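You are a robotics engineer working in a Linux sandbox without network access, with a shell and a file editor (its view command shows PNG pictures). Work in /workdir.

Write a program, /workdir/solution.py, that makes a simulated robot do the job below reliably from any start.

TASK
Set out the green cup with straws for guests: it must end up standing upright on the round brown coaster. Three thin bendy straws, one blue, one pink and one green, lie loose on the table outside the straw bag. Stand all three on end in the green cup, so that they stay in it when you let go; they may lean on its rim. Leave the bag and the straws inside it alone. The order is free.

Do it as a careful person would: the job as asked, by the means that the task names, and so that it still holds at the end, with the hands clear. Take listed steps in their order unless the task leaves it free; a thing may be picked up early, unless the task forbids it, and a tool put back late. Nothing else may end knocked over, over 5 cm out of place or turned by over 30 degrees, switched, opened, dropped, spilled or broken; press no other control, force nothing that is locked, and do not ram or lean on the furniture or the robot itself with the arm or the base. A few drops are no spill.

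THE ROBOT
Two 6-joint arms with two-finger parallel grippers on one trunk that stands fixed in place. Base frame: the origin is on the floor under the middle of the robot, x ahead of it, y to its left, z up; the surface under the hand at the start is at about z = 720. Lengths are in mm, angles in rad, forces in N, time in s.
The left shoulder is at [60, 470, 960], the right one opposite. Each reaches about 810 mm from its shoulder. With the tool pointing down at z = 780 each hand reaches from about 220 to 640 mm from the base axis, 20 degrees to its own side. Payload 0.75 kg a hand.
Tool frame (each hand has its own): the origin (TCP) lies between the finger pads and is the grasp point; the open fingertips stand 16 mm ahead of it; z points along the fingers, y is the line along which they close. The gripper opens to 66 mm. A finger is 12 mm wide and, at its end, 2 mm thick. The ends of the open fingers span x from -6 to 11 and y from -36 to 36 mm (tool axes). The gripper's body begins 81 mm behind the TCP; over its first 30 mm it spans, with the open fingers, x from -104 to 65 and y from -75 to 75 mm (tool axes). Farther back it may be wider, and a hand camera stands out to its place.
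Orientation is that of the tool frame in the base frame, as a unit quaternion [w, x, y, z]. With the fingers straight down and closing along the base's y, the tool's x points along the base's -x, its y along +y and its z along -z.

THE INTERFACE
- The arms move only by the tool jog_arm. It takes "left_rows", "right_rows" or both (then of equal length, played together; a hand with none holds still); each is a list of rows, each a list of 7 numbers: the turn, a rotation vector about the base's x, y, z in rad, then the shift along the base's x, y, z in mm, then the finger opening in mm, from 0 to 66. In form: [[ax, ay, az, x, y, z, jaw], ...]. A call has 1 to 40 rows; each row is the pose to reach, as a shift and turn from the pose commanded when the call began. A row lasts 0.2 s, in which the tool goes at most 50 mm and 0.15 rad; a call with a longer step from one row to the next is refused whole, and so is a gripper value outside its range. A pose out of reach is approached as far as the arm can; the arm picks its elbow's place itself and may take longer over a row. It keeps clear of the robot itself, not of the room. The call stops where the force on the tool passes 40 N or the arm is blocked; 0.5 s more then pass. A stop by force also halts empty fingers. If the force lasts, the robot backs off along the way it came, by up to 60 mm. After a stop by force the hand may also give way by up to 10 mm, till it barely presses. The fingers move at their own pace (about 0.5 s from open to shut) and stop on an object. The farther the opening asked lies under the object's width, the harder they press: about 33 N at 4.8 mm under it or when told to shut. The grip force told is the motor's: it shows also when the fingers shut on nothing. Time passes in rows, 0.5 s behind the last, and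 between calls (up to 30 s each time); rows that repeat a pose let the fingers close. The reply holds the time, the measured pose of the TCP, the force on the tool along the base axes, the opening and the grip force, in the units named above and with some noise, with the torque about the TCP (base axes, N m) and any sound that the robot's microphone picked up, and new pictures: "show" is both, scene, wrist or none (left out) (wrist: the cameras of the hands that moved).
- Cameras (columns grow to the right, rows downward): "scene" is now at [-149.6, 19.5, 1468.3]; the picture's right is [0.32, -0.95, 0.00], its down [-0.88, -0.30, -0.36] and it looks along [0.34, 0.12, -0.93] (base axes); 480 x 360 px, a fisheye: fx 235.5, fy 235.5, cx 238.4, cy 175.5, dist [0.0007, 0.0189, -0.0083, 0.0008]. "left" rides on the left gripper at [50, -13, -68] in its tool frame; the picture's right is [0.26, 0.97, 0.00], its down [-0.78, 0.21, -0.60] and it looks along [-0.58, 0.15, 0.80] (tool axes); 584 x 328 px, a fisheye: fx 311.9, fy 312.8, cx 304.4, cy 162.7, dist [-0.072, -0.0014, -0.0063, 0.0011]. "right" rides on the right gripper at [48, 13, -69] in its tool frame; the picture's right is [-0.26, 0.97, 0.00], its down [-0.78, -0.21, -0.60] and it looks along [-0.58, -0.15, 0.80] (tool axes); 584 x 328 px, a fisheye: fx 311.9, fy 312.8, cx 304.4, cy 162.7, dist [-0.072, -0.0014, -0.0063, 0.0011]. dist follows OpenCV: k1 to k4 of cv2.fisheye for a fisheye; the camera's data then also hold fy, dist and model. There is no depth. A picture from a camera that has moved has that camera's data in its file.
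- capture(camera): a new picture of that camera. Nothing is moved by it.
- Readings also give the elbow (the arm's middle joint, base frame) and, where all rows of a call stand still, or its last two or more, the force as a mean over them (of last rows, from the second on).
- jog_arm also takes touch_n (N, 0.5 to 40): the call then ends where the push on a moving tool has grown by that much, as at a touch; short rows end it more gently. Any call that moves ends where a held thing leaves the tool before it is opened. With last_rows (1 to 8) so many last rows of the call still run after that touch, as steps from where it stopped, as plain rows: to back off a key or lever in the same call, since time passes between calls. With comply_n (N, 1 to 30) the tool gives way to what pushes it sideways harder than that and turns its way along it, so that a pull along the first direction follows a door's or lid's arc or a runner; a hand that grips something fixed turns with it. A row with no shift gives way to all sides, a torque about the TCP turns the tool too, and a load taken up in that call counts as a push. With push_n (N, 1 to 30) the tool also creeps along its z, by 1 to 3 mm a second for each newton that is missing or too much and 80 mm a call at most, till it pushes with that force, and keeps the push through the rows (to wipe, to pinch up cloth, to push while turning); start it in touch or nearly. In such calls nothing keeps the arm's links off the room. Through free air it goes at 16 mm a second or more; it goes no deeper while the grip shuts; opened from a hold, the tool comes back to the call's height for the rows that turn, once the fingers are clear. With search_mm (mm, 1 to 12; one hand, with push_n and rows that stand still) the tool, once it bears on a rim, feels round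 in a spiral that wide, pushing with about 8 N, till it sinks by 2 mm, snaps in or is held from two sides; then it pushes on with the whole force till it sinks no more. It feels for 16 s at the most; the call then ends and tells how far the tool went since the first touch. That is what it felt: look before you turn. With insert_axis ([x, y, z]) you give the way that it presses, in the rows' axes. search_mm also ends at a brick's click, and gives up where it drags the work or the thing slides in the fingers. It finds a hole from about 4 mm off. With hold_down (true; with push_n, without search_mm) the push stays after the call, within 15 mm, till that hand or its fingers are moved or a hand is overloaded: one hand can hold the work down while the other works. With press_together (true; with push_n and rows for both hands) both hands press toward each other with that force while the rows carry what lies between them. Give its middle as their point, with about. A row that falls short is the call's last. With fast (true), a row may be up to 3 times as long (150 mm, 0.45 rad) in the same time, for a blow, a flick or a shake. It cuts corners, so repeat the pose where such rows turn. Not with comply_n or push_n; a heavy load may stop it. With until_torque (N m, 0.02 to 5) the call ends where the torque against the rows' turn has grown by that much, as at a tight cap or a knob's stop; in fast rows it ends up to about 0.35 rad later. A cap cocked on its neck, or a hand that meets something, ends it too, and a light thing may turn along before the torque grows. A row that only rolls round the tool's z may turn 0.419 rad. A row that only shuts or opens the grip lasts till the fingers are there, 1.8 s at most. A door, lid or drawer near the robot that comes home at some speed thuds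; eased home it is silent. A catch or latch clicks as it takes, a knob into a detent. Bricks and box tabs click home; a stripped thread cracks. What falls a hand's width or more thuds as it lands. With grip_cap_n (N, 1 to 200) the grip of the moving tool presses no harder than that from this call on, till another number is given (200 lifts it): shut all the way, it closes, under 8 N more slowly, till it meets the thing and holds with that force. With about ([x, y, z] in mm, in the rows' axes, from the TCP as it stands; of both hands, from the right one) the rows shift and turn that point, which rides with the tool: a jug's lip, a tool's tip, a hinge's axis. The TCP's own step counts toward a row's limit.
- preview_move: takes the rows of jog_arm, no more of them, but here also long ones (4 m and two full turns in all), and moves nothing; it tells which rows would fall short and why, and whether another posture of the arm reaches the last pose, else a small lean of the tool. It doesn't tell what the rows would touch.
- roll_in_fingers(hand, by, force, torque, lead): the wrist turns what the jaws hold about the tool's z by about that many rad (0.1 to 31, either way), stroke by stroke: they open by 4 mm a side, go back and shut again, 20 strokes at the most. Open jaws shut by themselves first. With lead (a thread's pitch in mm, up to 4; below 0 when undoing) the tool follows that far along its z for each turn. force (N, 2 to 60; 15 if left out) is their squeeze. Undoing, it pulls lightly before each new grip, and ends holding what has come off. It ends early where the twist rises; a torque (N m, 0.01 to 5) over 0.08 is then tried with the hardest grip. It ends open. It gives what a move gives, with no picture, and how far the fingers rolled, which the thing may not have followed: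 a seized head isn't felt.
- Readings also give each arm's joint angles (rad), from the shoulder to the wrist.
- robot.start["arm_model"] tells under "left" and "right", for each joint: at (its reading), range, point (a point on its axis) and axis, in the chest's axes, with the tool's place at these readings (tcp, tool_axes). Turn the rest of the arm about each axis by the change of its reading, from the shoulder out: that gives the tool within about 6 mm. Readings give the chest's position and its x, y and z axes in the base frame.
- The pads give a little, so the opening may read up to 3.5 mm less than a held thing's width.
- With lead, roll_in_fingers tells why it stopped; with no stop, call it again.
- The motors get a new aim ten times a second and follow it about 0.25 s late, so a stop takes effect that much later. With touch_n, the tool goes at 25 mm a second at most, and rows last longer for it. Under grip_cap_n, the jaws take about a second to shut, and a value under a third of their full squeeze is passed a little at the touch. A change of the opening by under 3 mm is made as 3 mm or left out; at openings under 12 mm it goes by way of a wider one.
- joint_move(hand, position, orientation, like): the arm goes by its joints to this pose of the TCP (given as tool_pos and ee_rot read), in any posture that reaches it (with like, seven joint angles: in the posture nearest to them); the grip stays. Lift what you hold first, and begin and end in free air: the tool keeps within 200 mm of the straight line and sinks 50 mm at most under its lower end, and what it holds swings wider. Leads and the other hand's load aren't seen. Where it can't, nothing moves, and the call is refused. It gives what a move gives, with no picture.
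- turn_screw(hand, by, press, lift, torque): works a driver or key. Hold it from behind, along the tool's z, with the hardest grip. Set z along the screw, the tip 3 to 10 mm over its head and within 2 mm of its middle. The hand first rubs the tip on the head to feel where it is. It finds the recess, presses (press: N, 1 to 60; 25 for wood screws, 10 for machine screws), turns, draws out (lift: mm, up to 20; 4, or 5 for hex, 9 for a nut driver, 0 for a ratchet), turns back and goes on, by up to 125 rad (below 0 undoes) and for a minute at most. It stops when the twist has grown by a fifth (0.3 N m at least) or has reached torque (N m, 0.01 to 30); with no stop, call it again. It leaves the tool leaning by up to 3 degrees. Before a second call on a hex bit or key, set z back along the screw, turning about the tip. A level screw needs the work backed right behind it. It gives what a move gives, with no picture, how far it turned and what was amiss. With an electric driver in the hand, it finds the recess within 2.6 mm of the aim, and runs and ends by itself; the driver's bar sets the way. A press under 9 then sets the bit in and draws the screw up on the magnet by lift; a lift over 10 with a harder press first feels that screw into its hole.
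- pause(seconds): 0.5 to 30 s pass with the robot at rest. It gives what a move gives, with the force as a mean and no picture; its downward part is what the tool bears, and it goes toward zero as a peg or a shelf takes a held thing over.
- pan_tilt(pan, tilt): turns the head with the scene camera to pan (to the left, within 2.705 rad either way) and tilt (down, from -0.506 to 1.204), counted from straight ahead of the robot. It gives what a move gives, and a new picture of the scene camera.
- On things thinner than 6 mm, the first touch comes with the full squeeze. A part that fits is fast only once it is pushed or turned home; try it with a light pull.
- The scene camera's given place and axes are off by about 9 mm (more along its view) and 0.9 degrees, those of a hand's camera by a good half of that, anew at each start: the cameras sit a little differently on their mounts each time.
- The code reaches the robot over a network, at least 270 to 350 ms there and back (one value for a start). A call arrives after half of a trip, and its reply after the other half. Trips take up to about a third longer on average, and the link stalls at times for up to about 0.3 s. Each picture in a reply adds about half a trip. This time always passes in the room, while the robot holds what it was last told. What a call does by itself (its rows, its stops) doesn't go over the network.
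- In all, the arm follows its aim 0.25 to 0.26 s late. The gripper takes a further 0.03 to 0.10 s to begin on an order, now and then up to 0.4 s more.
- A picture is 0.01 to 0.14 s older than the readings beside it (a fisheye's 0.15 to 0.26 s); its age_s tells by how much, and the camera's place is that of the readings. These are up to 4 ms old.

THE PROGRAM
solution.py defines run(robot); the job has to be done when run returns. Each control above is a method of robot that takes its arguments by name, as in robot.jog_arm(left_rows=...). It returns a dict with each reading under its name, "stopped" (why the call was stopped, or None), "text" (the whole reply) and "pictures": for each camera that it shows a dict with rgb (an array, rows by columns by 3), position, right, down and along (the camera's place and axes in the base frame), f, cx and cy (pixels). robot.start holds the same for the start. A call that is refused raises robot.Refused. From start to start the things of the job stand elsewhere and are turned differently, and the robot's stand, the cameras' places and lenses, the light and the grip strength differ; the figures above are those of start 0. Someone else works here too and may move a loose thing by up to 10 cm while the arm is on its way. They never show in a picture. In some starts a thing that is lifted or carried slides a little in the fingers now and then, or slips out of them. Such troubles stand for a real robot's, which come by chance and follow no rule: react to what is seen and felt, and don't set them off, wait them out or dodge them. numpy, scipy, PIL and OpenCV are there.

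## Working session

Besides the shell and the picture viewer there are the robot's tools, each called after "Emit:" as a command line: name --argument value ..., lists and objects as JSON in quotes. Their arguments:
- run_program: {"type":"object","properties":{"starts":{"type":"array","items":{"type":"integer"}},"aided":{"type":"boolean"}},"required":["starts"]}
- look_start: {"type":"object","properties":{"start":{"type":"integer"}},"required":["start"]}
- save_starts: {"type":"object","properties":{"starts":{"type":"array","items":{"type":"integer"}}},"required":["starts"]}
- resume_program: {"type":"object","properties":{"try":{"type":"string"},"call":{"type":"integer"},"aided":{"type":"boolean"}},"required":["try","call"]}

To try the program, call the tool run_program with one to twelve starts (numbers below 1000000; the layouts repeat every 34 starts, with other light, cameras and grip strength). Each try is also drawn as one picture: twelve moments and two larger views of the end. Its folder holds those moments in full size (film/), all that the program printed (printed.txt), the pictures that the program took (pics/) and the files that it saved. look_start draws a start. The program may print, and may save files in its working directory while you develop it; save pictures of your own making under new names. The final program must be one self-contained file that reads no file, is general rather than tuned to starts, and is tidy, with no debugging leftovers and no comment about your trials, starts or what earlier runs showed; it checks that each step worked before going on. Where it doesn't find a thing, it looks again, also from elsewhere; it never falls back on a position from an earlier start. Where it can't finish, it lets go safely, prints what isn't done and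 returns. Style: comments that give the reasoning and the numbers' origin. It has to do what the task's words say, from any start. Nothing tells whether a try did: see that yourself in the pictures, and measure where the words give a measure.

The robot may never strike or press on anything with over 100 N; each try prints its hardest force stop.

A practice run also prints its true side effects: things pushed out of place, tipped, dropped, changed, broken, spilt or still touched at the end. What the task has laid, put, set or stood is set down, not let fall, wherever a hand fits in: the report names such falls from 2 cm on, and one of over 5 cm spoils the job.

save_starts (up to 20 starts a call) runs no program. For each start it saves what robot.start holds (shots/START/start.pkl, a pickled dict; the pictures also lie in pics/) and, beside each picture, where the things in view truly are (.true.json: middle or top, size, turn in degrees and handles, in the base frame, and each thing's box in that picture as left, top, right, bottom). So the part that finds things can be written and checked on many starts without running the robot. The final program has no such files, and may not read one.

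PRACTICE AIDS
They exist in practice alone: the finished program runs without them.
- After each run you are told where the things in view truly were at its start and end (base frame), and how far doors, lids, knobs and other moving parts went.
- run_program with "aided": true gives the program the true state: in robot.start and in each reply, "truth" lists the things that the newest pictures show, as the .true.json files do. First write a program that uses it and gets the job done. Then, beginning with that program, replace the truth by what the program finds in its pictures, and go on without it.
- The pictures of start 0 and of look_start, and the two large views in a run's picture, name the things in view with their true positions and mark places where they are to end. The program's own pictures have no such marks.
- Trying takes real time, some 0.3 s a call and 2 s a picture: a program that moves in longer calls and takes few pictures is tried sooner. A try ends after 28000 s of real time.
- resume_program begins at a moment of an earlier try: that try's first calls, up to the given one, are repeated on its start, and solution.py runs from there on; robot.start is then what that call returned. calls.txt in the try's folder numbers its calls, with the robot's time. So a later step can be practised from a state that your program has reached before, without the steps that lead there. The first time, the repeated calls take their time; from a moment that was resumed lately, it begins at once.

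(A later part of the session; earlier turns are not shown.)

View /workdir/m0.png

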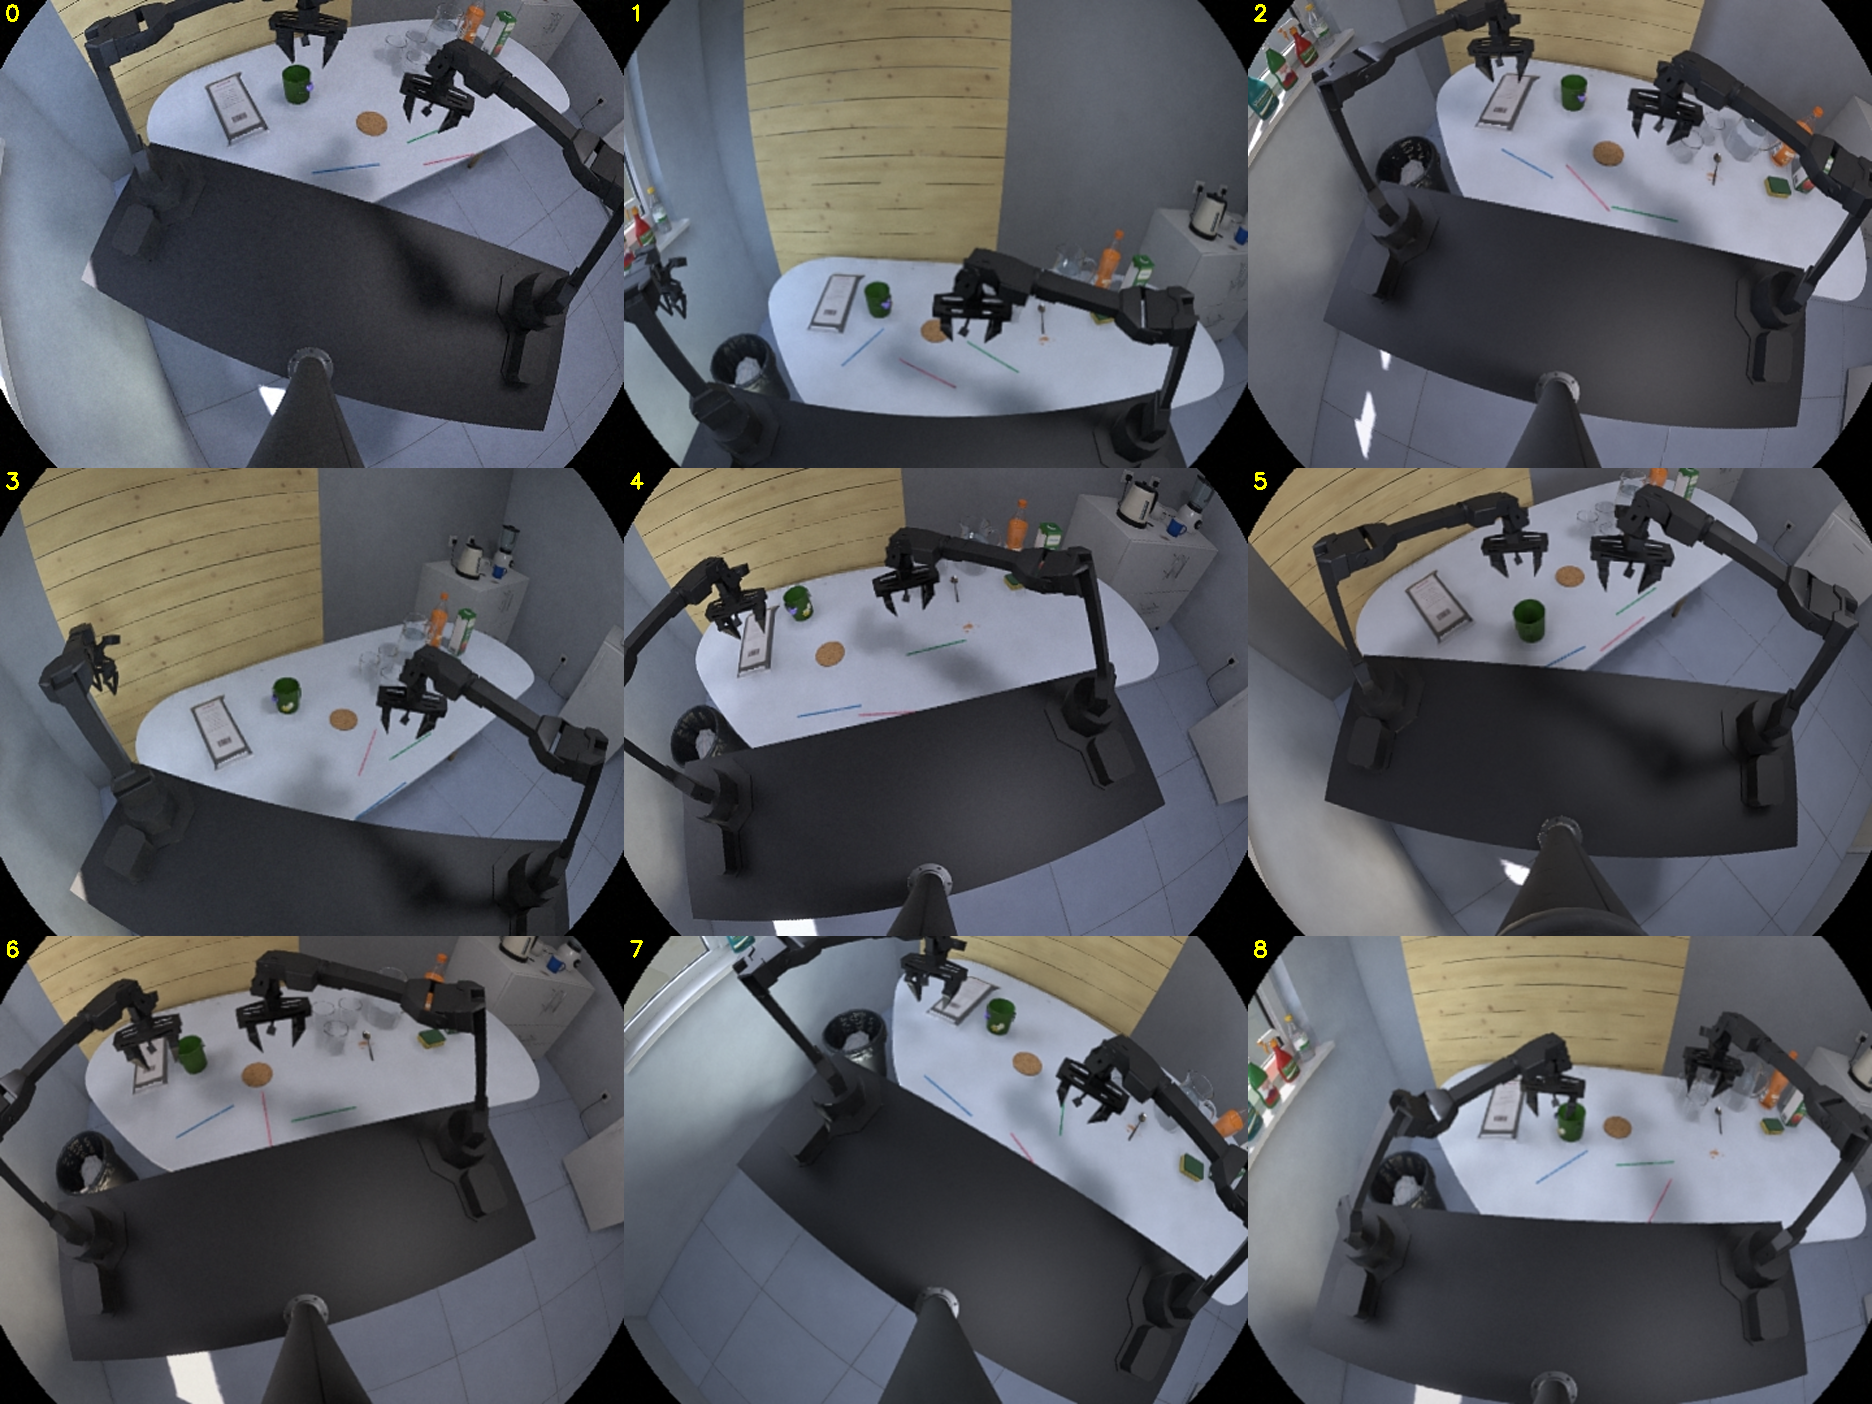

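View /workdir/m2.png

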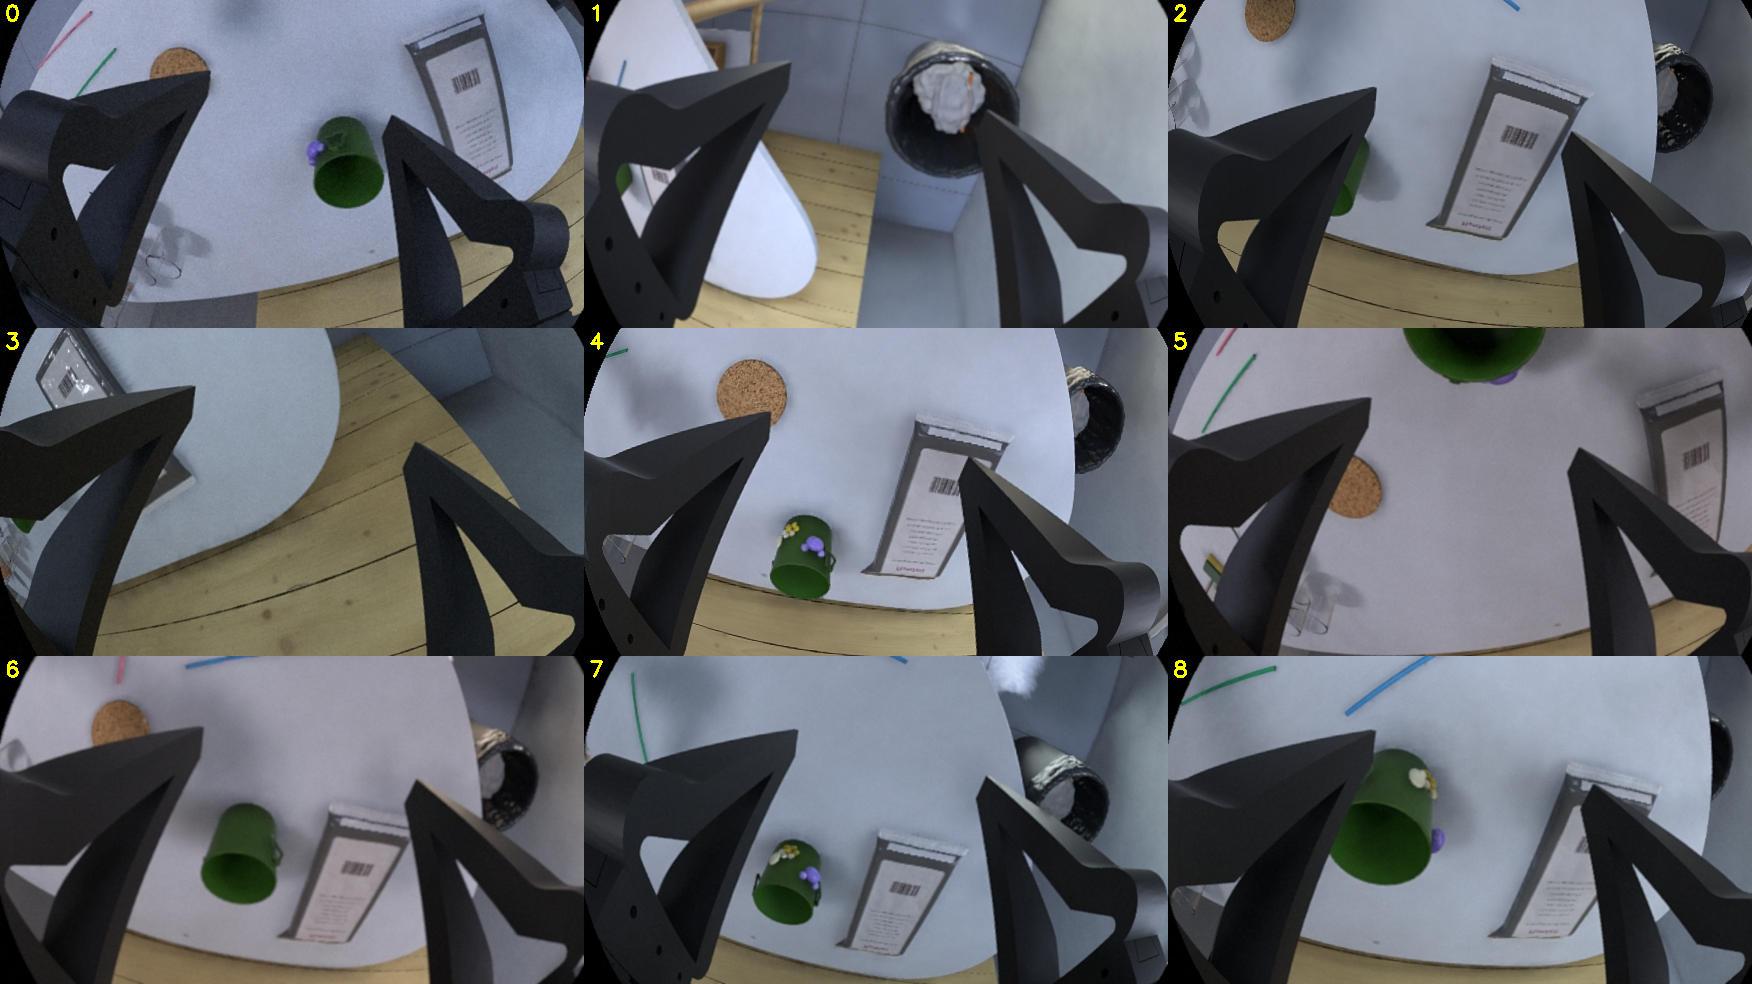

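View /workdir/m3.png

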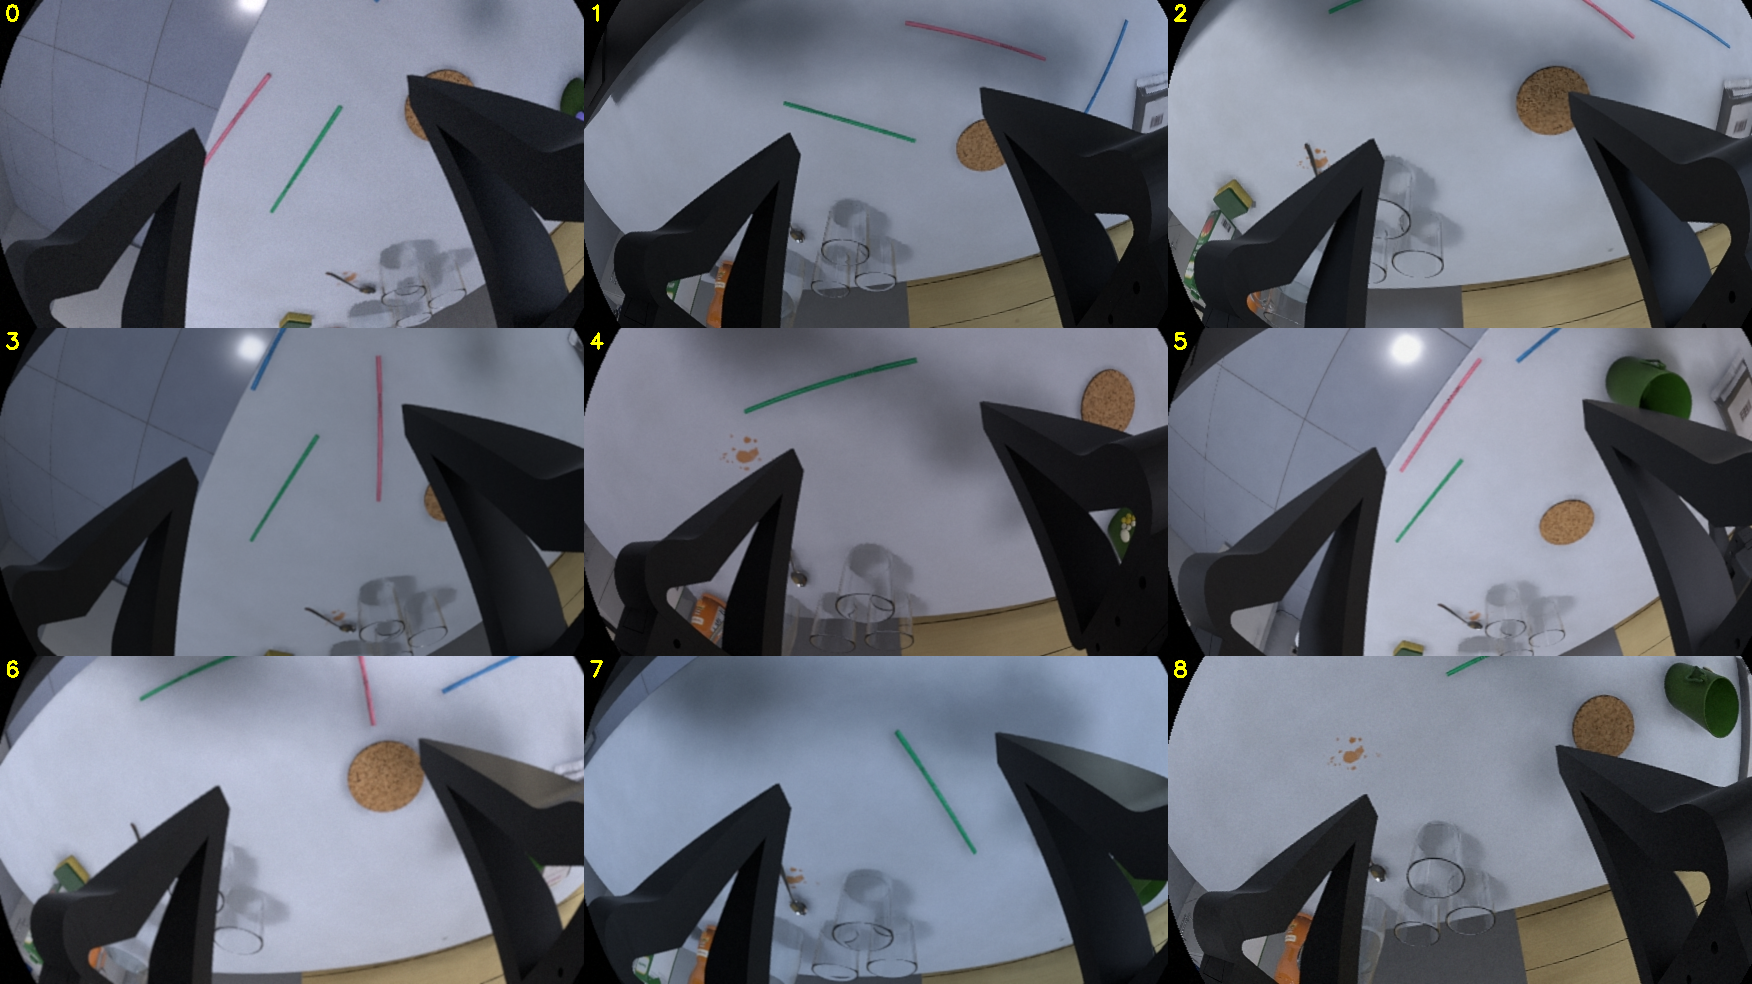

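```bash
cd /workdir && python3 -c "
import json,glob,pickle,numpy as np
for s in range(34):
    th={}
    for c in ['scene','left','right']:
        for t in json.load(open(f'shots/{s}/pics/000_{c}.true.json'))['things']:
            k=(t['name'],tuple(t.get('centre',t.get('top'))))
            th[k]=t
    d=pickle.load(open(f'shots/{s}/start.pkl','rb'))
    o=f'{s:2d}'
    for n,sh in [('green straw cup','cup'),('coaster','co'),('short bendy straw','s'),('tumbler','T'),('straw bag','bag')]:
        for k in sorted(th):
            if k[0]==n:
                t=th[k]; o+=f' {sh}({k[1][0]:.0f},{k[1][1]:.0f}'+(f',{t[\"yaw\"]:.0f}' if sh in('cup','s') else '')+')'
    print(o)
    print('      L',np.round(d['left_tool_pos']),'R',np.round(d['right_tool_pos']),d['head pan, tilt'],d['chest position'],np.round(d['pictures']['scene']['position']), set(k[0] for k in th)-{'green straw cup','coaster','short bendy straw','tumbler','straw bag','teaspoon','green cup','far loop of the green cup','near loop of the green cup'} or '')
"
python3 - <<'E'
import pickle,numpy as np,cv2
from PIL import Image
import json
ims=[]
for s in range(34):
  for c in ['left','right']:
    d=pickle.load(open(f'/workdir/shots/{s}/start.pkl','rb'))
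    for t in json.load(open(f'/workdir/shots/{s}/pics/000_{c}.true.json'))['things']:
        if t['name']=='green straw cup':
            l,tp,r,b=t['box']
            if l>0 and tp>0 and r<584 and b<328 and b-tp>90:
                cx,cy=(l+r)//2,(tp+b)//2
                im=cv2.getRectSubPix(d['pictures'][c]['rgb'],(150,150),(cx,cy))
                im=cv2.resize(im,None,fx=2.2,fy=2.2,interpolation=cv2.INTER_CUBIC)
                im=np.clip(im.astype(float)*1.5,0,255).astype(np.uint8)
                cv2.putText(im,str(s)+c[0],(5,20),0,0.7,(255,255,0),2)
                ims.append(im)
ims=ims[:12]
while len(ims)%4: ims.append(np.zeros_like(ims[0]))
Image.fromarray(np.vstack([np.hstack(ims[i:i+4]) for i in range(0,len(ims),4)])).save('/workdir/m0.png')
E
```

```text
 0 cup(542,290,172) co(505,38) s(315,69,-62) s(465,-227,124) s(540,-153,-45) bag(440,485)
      L [ 368.  199. 1038.] R [343. -85. 968.] [0.326, 1.201] [0.1, 0.0, 960.0] [-150.   20. 1468.] 
 1 cup(620,204,142) co(537,10) s(367,33,61) s(428,-170,-130) s(454,240,-34)
      L [279. 758. 981.] R [ 281.  -71. 1018.] [0.012, 0.546] [-0.0, 0.2, 960.0] [-1.060e+02  1.000e+00  1.523e+03] 
 2 cup(678,142,141) co(481,-5) s(292,-140,-90) s(341,38,50) s(386,235,69) T(542,-250) T(652,-240) bag(654,382)
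      L [ 434.  282. 1012.] R [ 339. -102.  995.] [0.225, 1.14] [0.0, 0.1, 960.0] [-143.   15. 1472.] 
 3 cup(602,286,53) co(592,76) s(306,-87,-43) s(473,-25,170) s(525,-168,-45) bag(440,485)
      L [296. 745. 994.] R [344. -81. 997.] [0.253, 0.759] [-0.0, 0.3, 960.2] [-118.   23. 1502.] 
 4 cup(717,252,77) co(501,156) s(241,-8,-100) s(293,176,-93) s(432,-183,93) T(700,-200) bag(655,432)
      L [ 401.  291. 1005.] R [ 404. -105.  946.] [-0.239, 1.065] [-0.0, -0.1, 959.9] [-137.  -17. 1477.] 
 5 cup(353,147,-43) co(590,45) s(253,58,126) s(373,-135,136) s(511,-182,-45) bag(440,485)
      L [385. 164. 945.] R [ 278.  -80. 1039.] [0.086, 1.201] [0.1, 0.1, 960.0] [-147.    5. 1468.] 
 6 cup(609,166,-102) co(492,-28) s(294,-190,-90) s(321,-25,-4) s(365,156,-72) T(544,-300) T(654,-290) bag(704,332)
      L [377. 182. 998.] R [346. -77. 989.] [-0.257, 1.201] [0.0, 0.1, 959.8] [-148.  -15. 1468.] 
 7 cup(627,308,55) co(542,147) s(238,-14,-114) s(284,291,-103) s(454,-20,-163) T(576,-150)
      L [ 330.  370. 1009.] R [287. -34. 945.] [0.588, 1.201] [-0.1, 0.2, 959.7] [-157.   34. 1468.] 
 8 cup(543,2,-14) co(579,-165) s(291,-272,149) s(405,14,131) s(431,-247,-83) T(670,-452) T(780,-442) bag(654,232)
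      L [416.  41. 941.] R [ 446. -331. 1029.] [0.058, 0.962] [0.1, 0.0, 960.0] [-128.    4. 1485.] 
 9 cup(663,131,20) co(493,-112) s(410,-316,5) s(477,-272,-175) s(523,51,88) T(670,-386) T(780,-376)
      L [354. 682. 990.] R [ 386. -269.  934.] [-0.36, 0.71] [0.1, -0.1, 960.1] [-119.  -33. 1507.] 
10 cup(625,225,-23) co(562,40) s(301,-104,-100) s(331,-90,-90) s(339,210,29) T(581,-200) bag(755,432)
      L [385. 303. 954.] R [285. -53. 909.] [0.25, 1.127] [-0.1, -0.0, 959.9] [-142.   16. 1473.] 
11 cup(598,158,122) co(519,-67) s(263,51,34) s(347,-140,-90) s(400,198,-10) T(597,-250) T(707,-240) T(712,-340)
      L [ 360.  212. 1008.] R [ 396. -134.  957.] [-0.054, 0.66] [-0.1, -0.1, 960.0] [-111.   -5. 1512.] 
12 cup(543,174,114) co(598,-167) s(330,-157,109) s(378,-240,-90) s(387,104,42) T(628,-350)
      L [ 331.  126. 1024.] R [ 324. -143. 1007.] [0.375, 1.072] [0.2, 0.1, 960.0] [-141.   26. 1477.] 
13 cup(706,224,-39) co(524,13) s(270,-144,-95) s(308,-140,-90) s(326,211,-130) T(558,-250) T(668,-240)
      L [ 354.  224. 1037.] R [340. -98. 992.] [-0.127, 0.728] [0.1, -0.0, 960.1] [-114.  -12. 1505.] 
14 cup(453,80,131) co(597,-117) s(266,-330,84) s(337,-114,132) s(471,-271,177) T(597,-400) bag(654,232)
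      L [344.  83. 967.] R [ 355. -221. 1029.] [0.038, 0.588] [0.1, -0.2, 959.9] [-108.    4. 1519.] 
15 cup(560,149,-34) co(516,-49) s(267,-161,-93) s(298,110,147) s(537,-213,-50)
      L [ 330.  130. 1031.] R [ 336. -110.  995.] [-0.225, 0.902] [0.0, 0.1, 959.9] [-126.  -19. 1490.] 
16 cup(534,92,146) co(566,-119) s(225,-176,82) s(394,219,81) s(472,-261,-178)
      L [ 324.  143. 1028.] R [ 330. -130. 1039.] [-0.396, 1.005] [-0.0, -0.1, 960.0] [-137.  -29. 1482.] 
17 cup(393,209,49) co(449,-97) s(238,-190,-90) s(241,-53,-18) s(280,234,-91) T(488,-300) T(598,-290) bag(654,332)
      L [368. 198. 990.] R [348. -61. 977.] [-0.408, 1.201] [-0.2, -0.1, 960.0] [-152.  -24. 1468.] 
18 cup(688,179,-116) co(492,47) s(234,-12,-104) s(330,234,128) s(350,-40,-90) T(600,-150)
      L [ 416.  268. 1017.] R [285. -52. 909.] [-0.398, 0.925] [-0.1, -0.0, 960.0] [-132.  -32. 1488.] 
19 cup(395,181,82) co(465,-100) s(232,-118,70) s(235,202,-54) s(278,-190,-90) T(528,-300) T(638,-290)
      L [ 320.  151. 1039.] R [344. -82. 983.] [0.155, 0.684] [0.0, 0.1, 960.0] [-113.   15. 1509.] 
20 cup(520,122,15) co(457,-94) s(261,-240,-90) s(286,-141,82) s(308,78,128) T(511,-350) T(621,-340) T(626,-440) bag(654,282)
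      L [392. 147. 965.] R [ 380. -173.  955.] [-0.354, 0.661] [0.1, 0.1, 959.6] [-117.  -34. 1512.] 
21 cup(558,-13,14) co(580,-149) s(274,-272,-129) s(280,4,-1) s(439,-235,-99) T(630,-350) T(740,-340) T(745,-440)
      L [ 380.  643. 1027.] R [ 461. -359. 1004.] [-0.717, 0.808] [0.1, 0.0, 960.1] [-140.  -58. 1498.] {'water jug'}
22 cup(637,153,-90) co(490,-72) s(261,-191,-77) s(361,208,-133) s(486,-181,172) T(637,-250)
      L [320. 723. 994.] R [ 316. -159. 1039.] [-0.415, 0.812] [0.1, -0.0, 960.0] [-126.  -36. 1498.] 
23 cup(634,185,100) co(545,1) s(254,-25,80) s(305,254,-73) s(463,-186,-67) T(683,-250)
      L [ 376.  182. 1016.] R [346. -74. 986.] [-0.312, 1.0] [-0.2, 0.2, 959.9] [-134.  -24. 1482.] 
24 cup(693,285,-178) co(644,97) s(277,276,33) s(304,85,166) s(450,-127,-68) T(670,-197)
      L [ 356.  346. 1035.] R [350. -54. 990.] [0.456, 1.201] [0.0, -0.1, 960.2] [-152.   27. 1465.] 
25 cup(464,154,42) co(538,-27) s(268,37,-44) s(298,-140,-90) s(359,181,-91) T(548,-250) T(658,-240) T(663,-340)
      L [ 372.  192. 1020.] R [ 403. -111.  945.] [-0.428, 0.773] [-0.1, 0.0, 960.2] [-124.  -38. 1501.] 
26 cup(676,217,160) co(495,-6) s(293,-183,-74) s(352,-140,-90) s(394,150,69) T(602,-250) T(712,-240) T(717,-340)
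      L [300. 738. 932.] R [ 385. -161.  950.] [-0.129, 1.012] [0.0, -0.1, 960.1] [-132.  -10. 1481.] 
27 cup(669,167,26) co(520,18) s(260,-132,72) s(418,169,17) s(475,-166,-138) T(618,-300) T(728,-290) bag(704,332)
      L [411. 253. 932.] R [ 400. -122.  966.] [0.201, 1.044] [-0.1, 0.1, 959.9] [-135.   15. 1479.] 
28 cup(616,182,62) co(595,-109) s(365,-199,-44) s(416,87,-57) s(534,-299,-50) T(670,-346) T(780,-336)
      L [415. 767. 968.] R [ 405. -236.  938.] [0.375, 0.99] [0.1, 0.1, 960.0] [-135.   28. 1483.] {'washing-up liquid', 'spray bottle'}
29 cup(535,64,132) co(626,-126) s(310,107,-55) s(325,-163,8) s(510,-420,-107) T(670,-421) bag(654,332)
      L [394. 137. 934.] R [ 384. -267. 1017.] [-0.599, 1.196] [-0.1, -0.0, 960.0] [-157.  -34. 1469.] 
30 cup(581,165,169) co(502,-20) s(229,-84,104) s(283,-140,-90) s(371,122,145) T(533,-250) T(643,-240)
      L [ 348.  232. 1014.] R [ 328. -133. 1009.] [0.213, 0.599] [-0.0, -0.1, 960.1] [-110.   21. 1518.] 
31 cup(608,227,-155) co(504,16) s(277,-13,146) s(432,195,-85) s(549,-171,9) T(670,-322) bag(654,382)
      L [ 358.  218. 1027.] R [406. -97. 944.] [0.07, 0.946] [-0.0, 0.1, 959.9] [-127.    6. 1486.] 
32 cup(511,140,-92) co(530,-43) s(323,-64,81) s(338,213,122) s(357,-140,-90) T(607,-250) T(717,-240) T(722,-340) bag(704,382)
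      L [373. 188. 942.] R [ 391. -147.  966.] [0.103, 0.609] [-0.0, 0.1, 959.8] [-109.   10. 1517.] 
33 cup(588,116,176) co(519,-56) s(237,181,-161) s(264,-224,78) s(303,-190,-90) T(553,-300) T(663,-290) T(668,-390)
      L [329. 712. 996.] R [ 379. -177.  979.] [-0.117, 0.649] [-0.2, -0.0, 960.0] [-111.  -11. 1513.] Traceback (most recent call last):
  File "<stdin>", line 10, in <module>
KeyError: 'box'
```

View /workdir/m0.png

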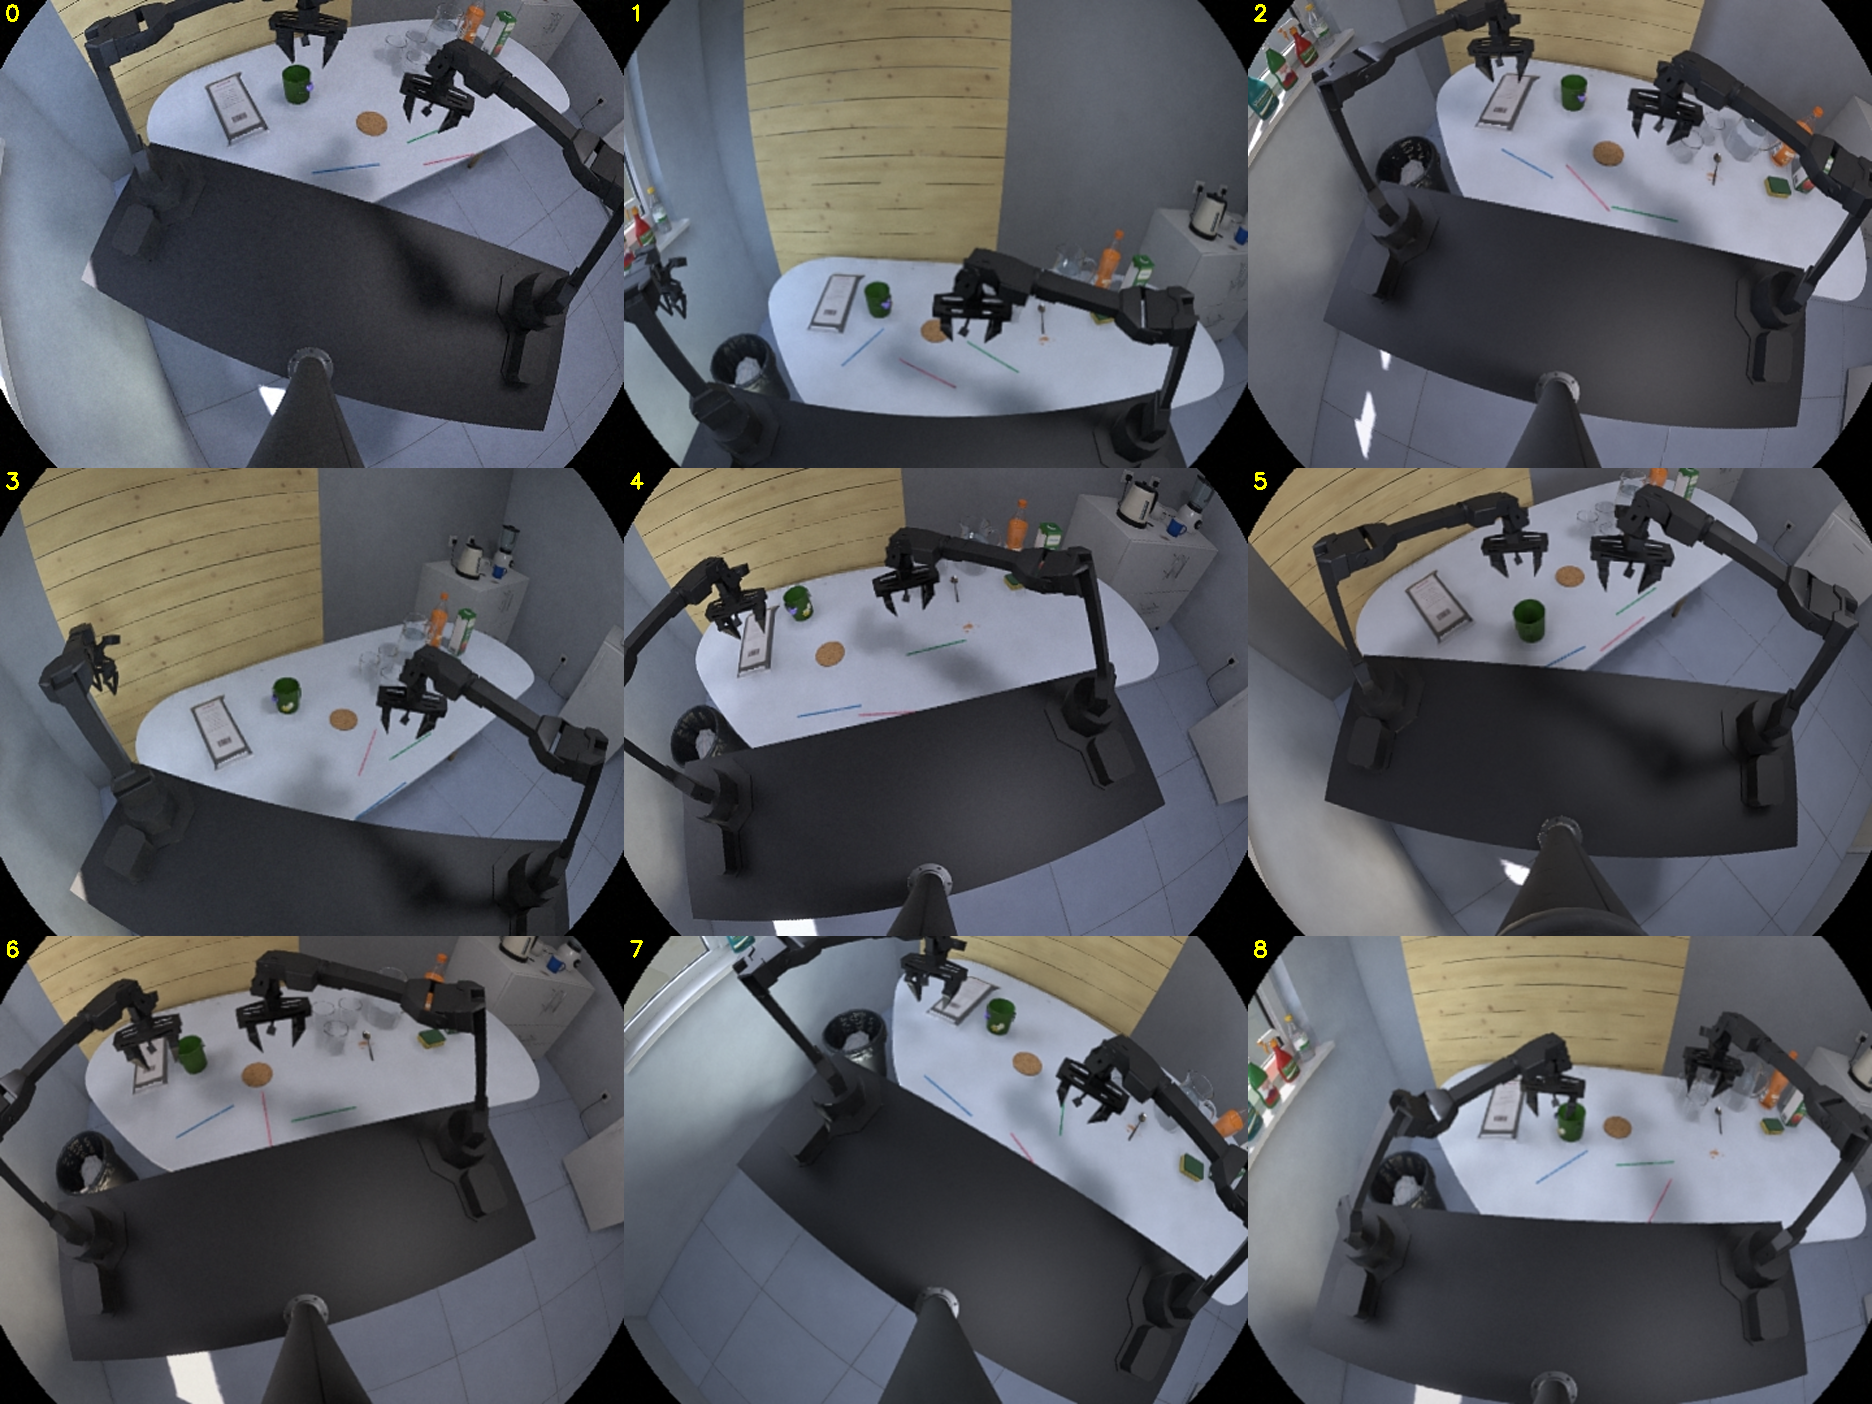

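```bash
mkdir -p /workdir/dev && cd /workdir/dev && cat > base.py <<'E'
import numpy as np, cv2, pickle
from scipy.spatial.transform import Rotation as Rot
SH={'left':np.array([60.,470,960]),'right':np.array([60.,-470,960])}
SG={'left':-1.,'right':1.}
UP,FORE,HAND,CRANK=305.85,300.,199.7,0.196
RFIX=np.array([[0,0,1.],[0,1,0],[-1,0,0]])
LO=np.array([-3.054,-1.815,0.035,-3.054,-1.8326,-3.054]);HI=np.array([3.054,1.2217,3.1067,3.054,2.199,3.054])
def rx(a): c,s=np.cos(a),np.sin(a); return np.array([[1,0,0],[0,c,-s],[0,s,c]])
def ry(a): c,s=np.cos(a),np.sin(a); return np.array([[c,0,s],[0,1,0],[-s,0,c]])
def rz(a): c,s=np.cos(a),np.sin(a); return np.array([[c,-s,0],[s,c,0],[0,0,1]])
def fk(side,q):
    s=SG[side]; A=rz(s*q[0])
    e=SH[side]+A@ry(q[1]+CRANK)@[0,0,UP]
    B=A@ry(q[1]+q[2]-np.pi/2); w=e+B[:,0]*FORE
    R=B@rx(s*q[3])@ry(q[4])@rx(s*q[5])@RFIX
    return w+R[:,2]*HAND,R
def ik(side,p,R):
    s=SG[side]; w=np.asarray(p)-R[:,2]*HAND-SH[side]
    r=np.hypot(w[0],w[1]); d=np.hypot(r,w[2])
    if d>UP+FORE-1 or d<100: return []
    h=np.arctan2(w[1],w[0]); el=np.arctan2(w[2],r)
    a=np.arccos((UP**2+d*d-FORE**2)/(2*UP*d)); b=np.arccos((FORE**2+d*d-UP**2)/(2*FORE*d))
    q1=np.pi/2-el-a-CRANK; pitch=b-el; q2=pitch+np.pi/2-q1
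    M=(rz(h)@ry(pitch)).T@R@RFIX.T
    out=[]
    for f in (1,-1):
        q4=f*np.arccos(np.clip(M[0,0],-1,1))
        q3=np.arctan2(f*M[1,0],-f*M[2,0]); q5=np.arctan2(f*M[0,1],f*M[0,2])
        q=np.array([s*h,q1,q2,s*q3,q4,s*q5])
        if np.all(q>LO) and np.all(q<HI): out.append(q)
    return out
def quat2R(q): return Rot.from_quat([q[1],q[2],q[3],q[0]]).as_matrix()
def R2quat(R): x,y,z,w=Rot.from_matrix(R).as_quat(); return [float(w),float(x),float(y),float(z)]
def rv(R): return Rot.from_matrix(R).as_rotvec()
def vr(v): return Rot.from_rotvec(v).as_matrix()
DOWN=np.diag([-1.,1,-1])
def joints(r,side): q=r[side+'_joint angles']; return np.array(q[:2]+q[3:],float) if isinstance(q,list) else np.delete(np.array(q,float),2)
def pose(r,side): return np.array(r[side+'_tool_pos'],float),quat2R(r[side+'_ee_rot'])
def camR(c):
    M=np.stack([c['right'],c['down'],c['along']],1); u,_,vt=np.linalg.svd(M); return u@vt
def proj(c,P,pos=None,R=None):
    pos=c['position'] if pos is None else pos; R=camR(c) if R is None else R
    v=(np.asarray(P,float)-pos)@R; r=np.hypot(v[...,0],v[...,1])+1e-9; t=np.arctan2(r,v[...,2]); k=c['dist']
    td=t*(1+k[0]*t**2+k[1]*t**4+k[2]*t**6+k[3]*t**8)
    return np.stack([c['cx']+c['f']*td*v[...,0]/r,c['cy']+c['fy']*td*v[...,1]/r],-1)
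def rays(c,uv):
    uv=np.asarray(uv,float); x=(uv[...,0]-c['cx'])/c['f']; y=(uv[...,1]-c['cy'])/c['fy']; td=np.hypot(x,y)+1e-9; k=c['dist']; t=td.copy()
    for _ in range(8): t=td/(1+k[0]*t**2+k[1]*t**4+k[2]*t**6+k[3]*t**8)
    return np.stack([np.sin(t)*x/td,np.sin(t)*y/td,np.cos(t)],-1)
def onz(c,uv,z,pos=None,R=None):
    pos=c['position'] if pos is None else pos; R=camR(c) if R is None else R
    d=rays(c,uv)@R.T; return pos+d*((z-pos[2])/d[...,2])[...,None]
E
python3 - <<'E'
from base import *
for s in range(0,34,4):
    d=pickle.load(open(f'../shots/{s}/start.pkl','rb'))
    for side in SH:
        q=joints(d,side); p,R=fk(side,q); p0,R0=pose(d,side)
        c=d['pictures'][side]
        print(s,side,np.round(p-p0,1),np.round(np.degrees(rv(R@R0.T)),2),np.abs(ik(side,p,R)[0]-q).max().round(5),'cam',np.round((c['position']-p0)@R0,1),np.round(R0.T@c['along'],3),c['f'],c['cx'],c['cy'])
# deck edge
d=pickle.load(open(f'../shots/0/start.pkl','rb')); c=d['pictures']['scene']
for z in (800,833,850,880):
    print(z,np.round(onz(c,[[150/1.3,144/1.3],[380/1.3,204/1.3],[565/1.3,268/1.3],[545/1.3,430/1.3],[82/1.3,276/1.3]],z)[:,:2]).tolist())
E
```

```text
0 left [ 0.1 -0.2  0.1] [-0.03 -0.08 -0.  ] 0.0 cam [ 50.2 -14.8 -69.6] [-0.578  0.152  0.802] 311.9 304.4 162.7
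0 right [ 0.3 -0.4 -0. ] [ 0.02  0.09 -0.07] 0.0 cam [ 47.   12.7 -69.2] [-0.577 -0.153  0.802] 311.9 304.4 162.7
4 left [-0.   0.2  0.2] [0.01 0.11 0.06] 0.0 cam [ 48.5 -13.  -71. ] [-0.576  0.153  0.803] 311.9 304.4 162.7
4 right [ 0.2  0.  -0.2] [-0.07  0.03  0.06] 0.0 cam [ 47.8  12.4 -69.5] [-0.577 -0.154  0.802] 311.9 304.4 162.7
8 left [ 0.2 -0.   0. ] [-0.04  0.06  0.  ] 0.0 cam [ 48.5 -12.  -71.1] [-0.577  0.153  0.802] 311.9 304.4 162.7
8 right [ 0.3 -0.2 -0.4] [-0.07  0.16  0.  ] 0.0 cam [ 48.   12.1 -69.4] [-0.575 -0.153  0.804] 311.9 304.4 162.7
12 left [ 0.2  0.2 -0. ] [0.01 0.09 0.  ] 0.0 cam [ 47.8 -13.9 -71.1] [-0.577  0.152  0.802] 311.9 304.4 162.7
12 right [ 0.4 -0.2  0. ] [-0.08 -0.06  0.01] 0.0 cam [ 47.1  12.9 -69.2] [-0.578 -0.154  0.801] 311.9 304.4 162.7
16 left [-0.  -0.  -0.7] [0.07 0.18 0.  ] 0.0 cam [ 48.  -13.3 -70.6] [-0.575  0.154  0.803] 311.9 304.4 162.7
16 right [-0.5  0.1 -0.1] [-0.1   0.1   0.11] 0.0 cam [ 48.   12.4 -69.3] [-0.576 -0.153  0.803] 311.9 304.4 162.7
20 left [ 0.3  0.6 -0.5] [0.08 0.09 0.06] 0.0 cam [ 48.6 -13.1 -70.9] [-0.577  0.155  0.802] 311.9 304.4 162.7
20 right [0.1 0.  0.1] [ 0.13  0.07 -0.03] 0.0 cam [ 47.6  12.4 -69.3] [-0.578 -0.15   0.802] 311.9 304.4 162.7
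24 left [-0.1  0.   0.5] [ 0.   -0.02 -0.11] 0.0 cam [ 47.3 -11.9 -70.8] [-0.576  0.153  0.803] 311.9 304.4 162.7
24 right [-0.2  0.1 -0.1] [-0.04  0.05  0.11] 0.0 cam [ 48.3  12.7 -69.6] [-0.575 -0.152  0.804] 311.9 304.4 162.7
28 left [ 0.  -0.1  0.3] [ 0.1  -0.04 -0.13] 0.0 cam [ 47.7 -13.3 -70.5] [-0.578  0.151  0.802] 311.9 304.4 162.7
28 right [ 0.1 -0.4 -0.7] [-0.05  0.13 -0.  ] 0.0 cam [ 47.5  12.9 -69.1] [-0.578 -0.153  0.802] 311.9 304.4 162.7
32 left [-0.5  0.  -0.3] [ 0.09  0.03 -0.  ] 0.0 cam [ 49.2 -12.8 -70.9] [-0.578  0.154  0.802] 311.9 304.4 162.7
32 right [-0.1  0.3  0.2] [-0.04  0.05  0.11] 0.0 cam [ 47.9  12.4 -69.3] [-0.576 -0.154  0.803] 311.9 304.4 162.7
800 [[200.0, 647.0], [212.0, -40.0], [216.0, -635.0], [-239.0, -652.0], [-233.0, 642.0]]
833 [[182.0, 616.0], [195.0, -37.0], [198.0, -603.0], [-234.0, -619.0], [-229.0, 611.0]]
850 [[174.0, 600.0], [185.0, -36.0], [189.0, -586.0], [-232.0, -602.0], [-226.0, 595.0]]
880 [[158.0, 572.0], [169.0, -33.0], [172.0, -557.0], [-228.0, -572.0], [-223.0, 567.0]]
```

```bash
cd /workdir/dev && cat > expbase.py <<'E'
class X:
    def __init__(s,robot):
        s.robot=robot; s.r=robot.start; s.log=[]; s.jaw={'left':66.,'right':66.}
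    def rec(s,tag,r):
        if 'left_tool_pos' in r: s.r=r
        s.log.append((tag,r)); return r
    def save(s): pickle.dump(s.log,open('log.pkl','wb'))
    def rows(s,side,p,R,jaw,step=30.,astep=0.12,hold=0):
        p0,R0=pose(s.r,side); d=np.asarray(p,float)-p0; w=rv(R@R0.T)
        n=int(max(1,np.ceil(np.linalg.norm(d)/step),np.ceil(np.linalg.norm(w)/astep)))
        return [[*map(float,w*f),*map(float,d*f),float(jaw)] for f in list(np.arange(1,n+1)/n)+[1.]*hold]
    def move(s,side,p,R,jaw=None,show=None,tag='',step=30.,hold=0,**kw):
        if jaw is not None: s.jaw[side]=jaw
        if show: kw['show']=show
        r=s.rec(tag,s.robot.jog_arm(**{side+'_rows':s.rows(side,p,R,s.jaw[side],step,hold=hold)},**kw))
        p1,R1=pose(r,side)
        print(tag,side,'t',r['t'],'err',np.round(p1-p,1),np.round(np.degrees(rv(R1@R.T)),1),'F',r[side+'_contact_force'],'w',r[side+'_width'],r['stopped'] or '')
        return r
    def cap(s,cam,tag=''):
        r=s.robot.capture(camera=cam); s.log.append((tag,r)); return r
def tool(yaw,pitch=0.,roll=0.):
    return rz(np.radians(yaw))@ry(-np.radians(pitch))@rx(np.radians(roll))@DOWN
E
cat > e1.py <<'E'
def run(robot):
    x=X(robot)
    try:
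        r=robot.pan_tilt(pan=0.0,tilt=1.0); x.rec('pan',r); print(r.keys())
        x.move('right',[330,-430,1020],tool(0),tag='park')
        r=x.move('left',[330,430,1020],tool(0),tag='park',show='scene',hold=2)
        print(r['text'])
        r=x.cap('scene','scene'); print(r.keys()); print(r['text'][:600])
        for yaw in (0,-90,90):
            for xx in (200,220,240,260,280):
                p0,R0=pose(x.r,'left')
                w=rv(tool(yaw)@R0.T)
                rows=[[*map(float,w),*map(float,np.array([xx,100,z])-p0),20.] for z in (950,800,736)]
                r=robot.preview_move(left_rows=rows)
                print('PREV',yaw,xx,r['text'][:400].replace('\n',' | '))
        print({k:v for k,v in r.items()})
        for i,(p,R) in enumerate([((350,200,950),tool(0)),((300,100,950),tool(0,-20)),((350,50,950),tool(-40)),((350,50,900),tool(-90)),((400,100,900),tool(-140)),((400,200,900),tool(30)),((450,290,900),tool(0)),((480,290,880),tool(0,-15)),((350,100,850),tool(-60,-20)),((400,100,900),tool(-45,30)),((350,200,950),tool(0))]):
            x.move('left',p,R,tag=f'L{i}',show='wrist',hold=2)
        x.move('left',[330,430,1020],tool(0),tag='park')
        for i,(p,R) in enumerate([((350,-150,950),tool(0)),((400,-150,900),tool(45)),((400,-100,900),tool(100)),((400,-100,900),tool(-30)),((430,-150,850),tool(20,-15)),((400,-150,900),tool(45,30))]):
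            x.move('right',p,R,tag=f'R{i}',show='wrist',hold=2)
        x.move('right',[400,-120,950],tool(90,60),tag='look')
        x.move('left',[400,150,900],tool(0),tag='look',jaw=30)
        x.cap('right','grip');x.cap('scene','grip')
        x.move('left',[400,150,900],tool(-90),tag='look',jaw=0,show='wrist',hold=3)
        x.cap('right','grip2')
    finally:
        x.save()
E
cat base.py expbase.py e1.py > ../solution.py
```

```text
(no output)
```

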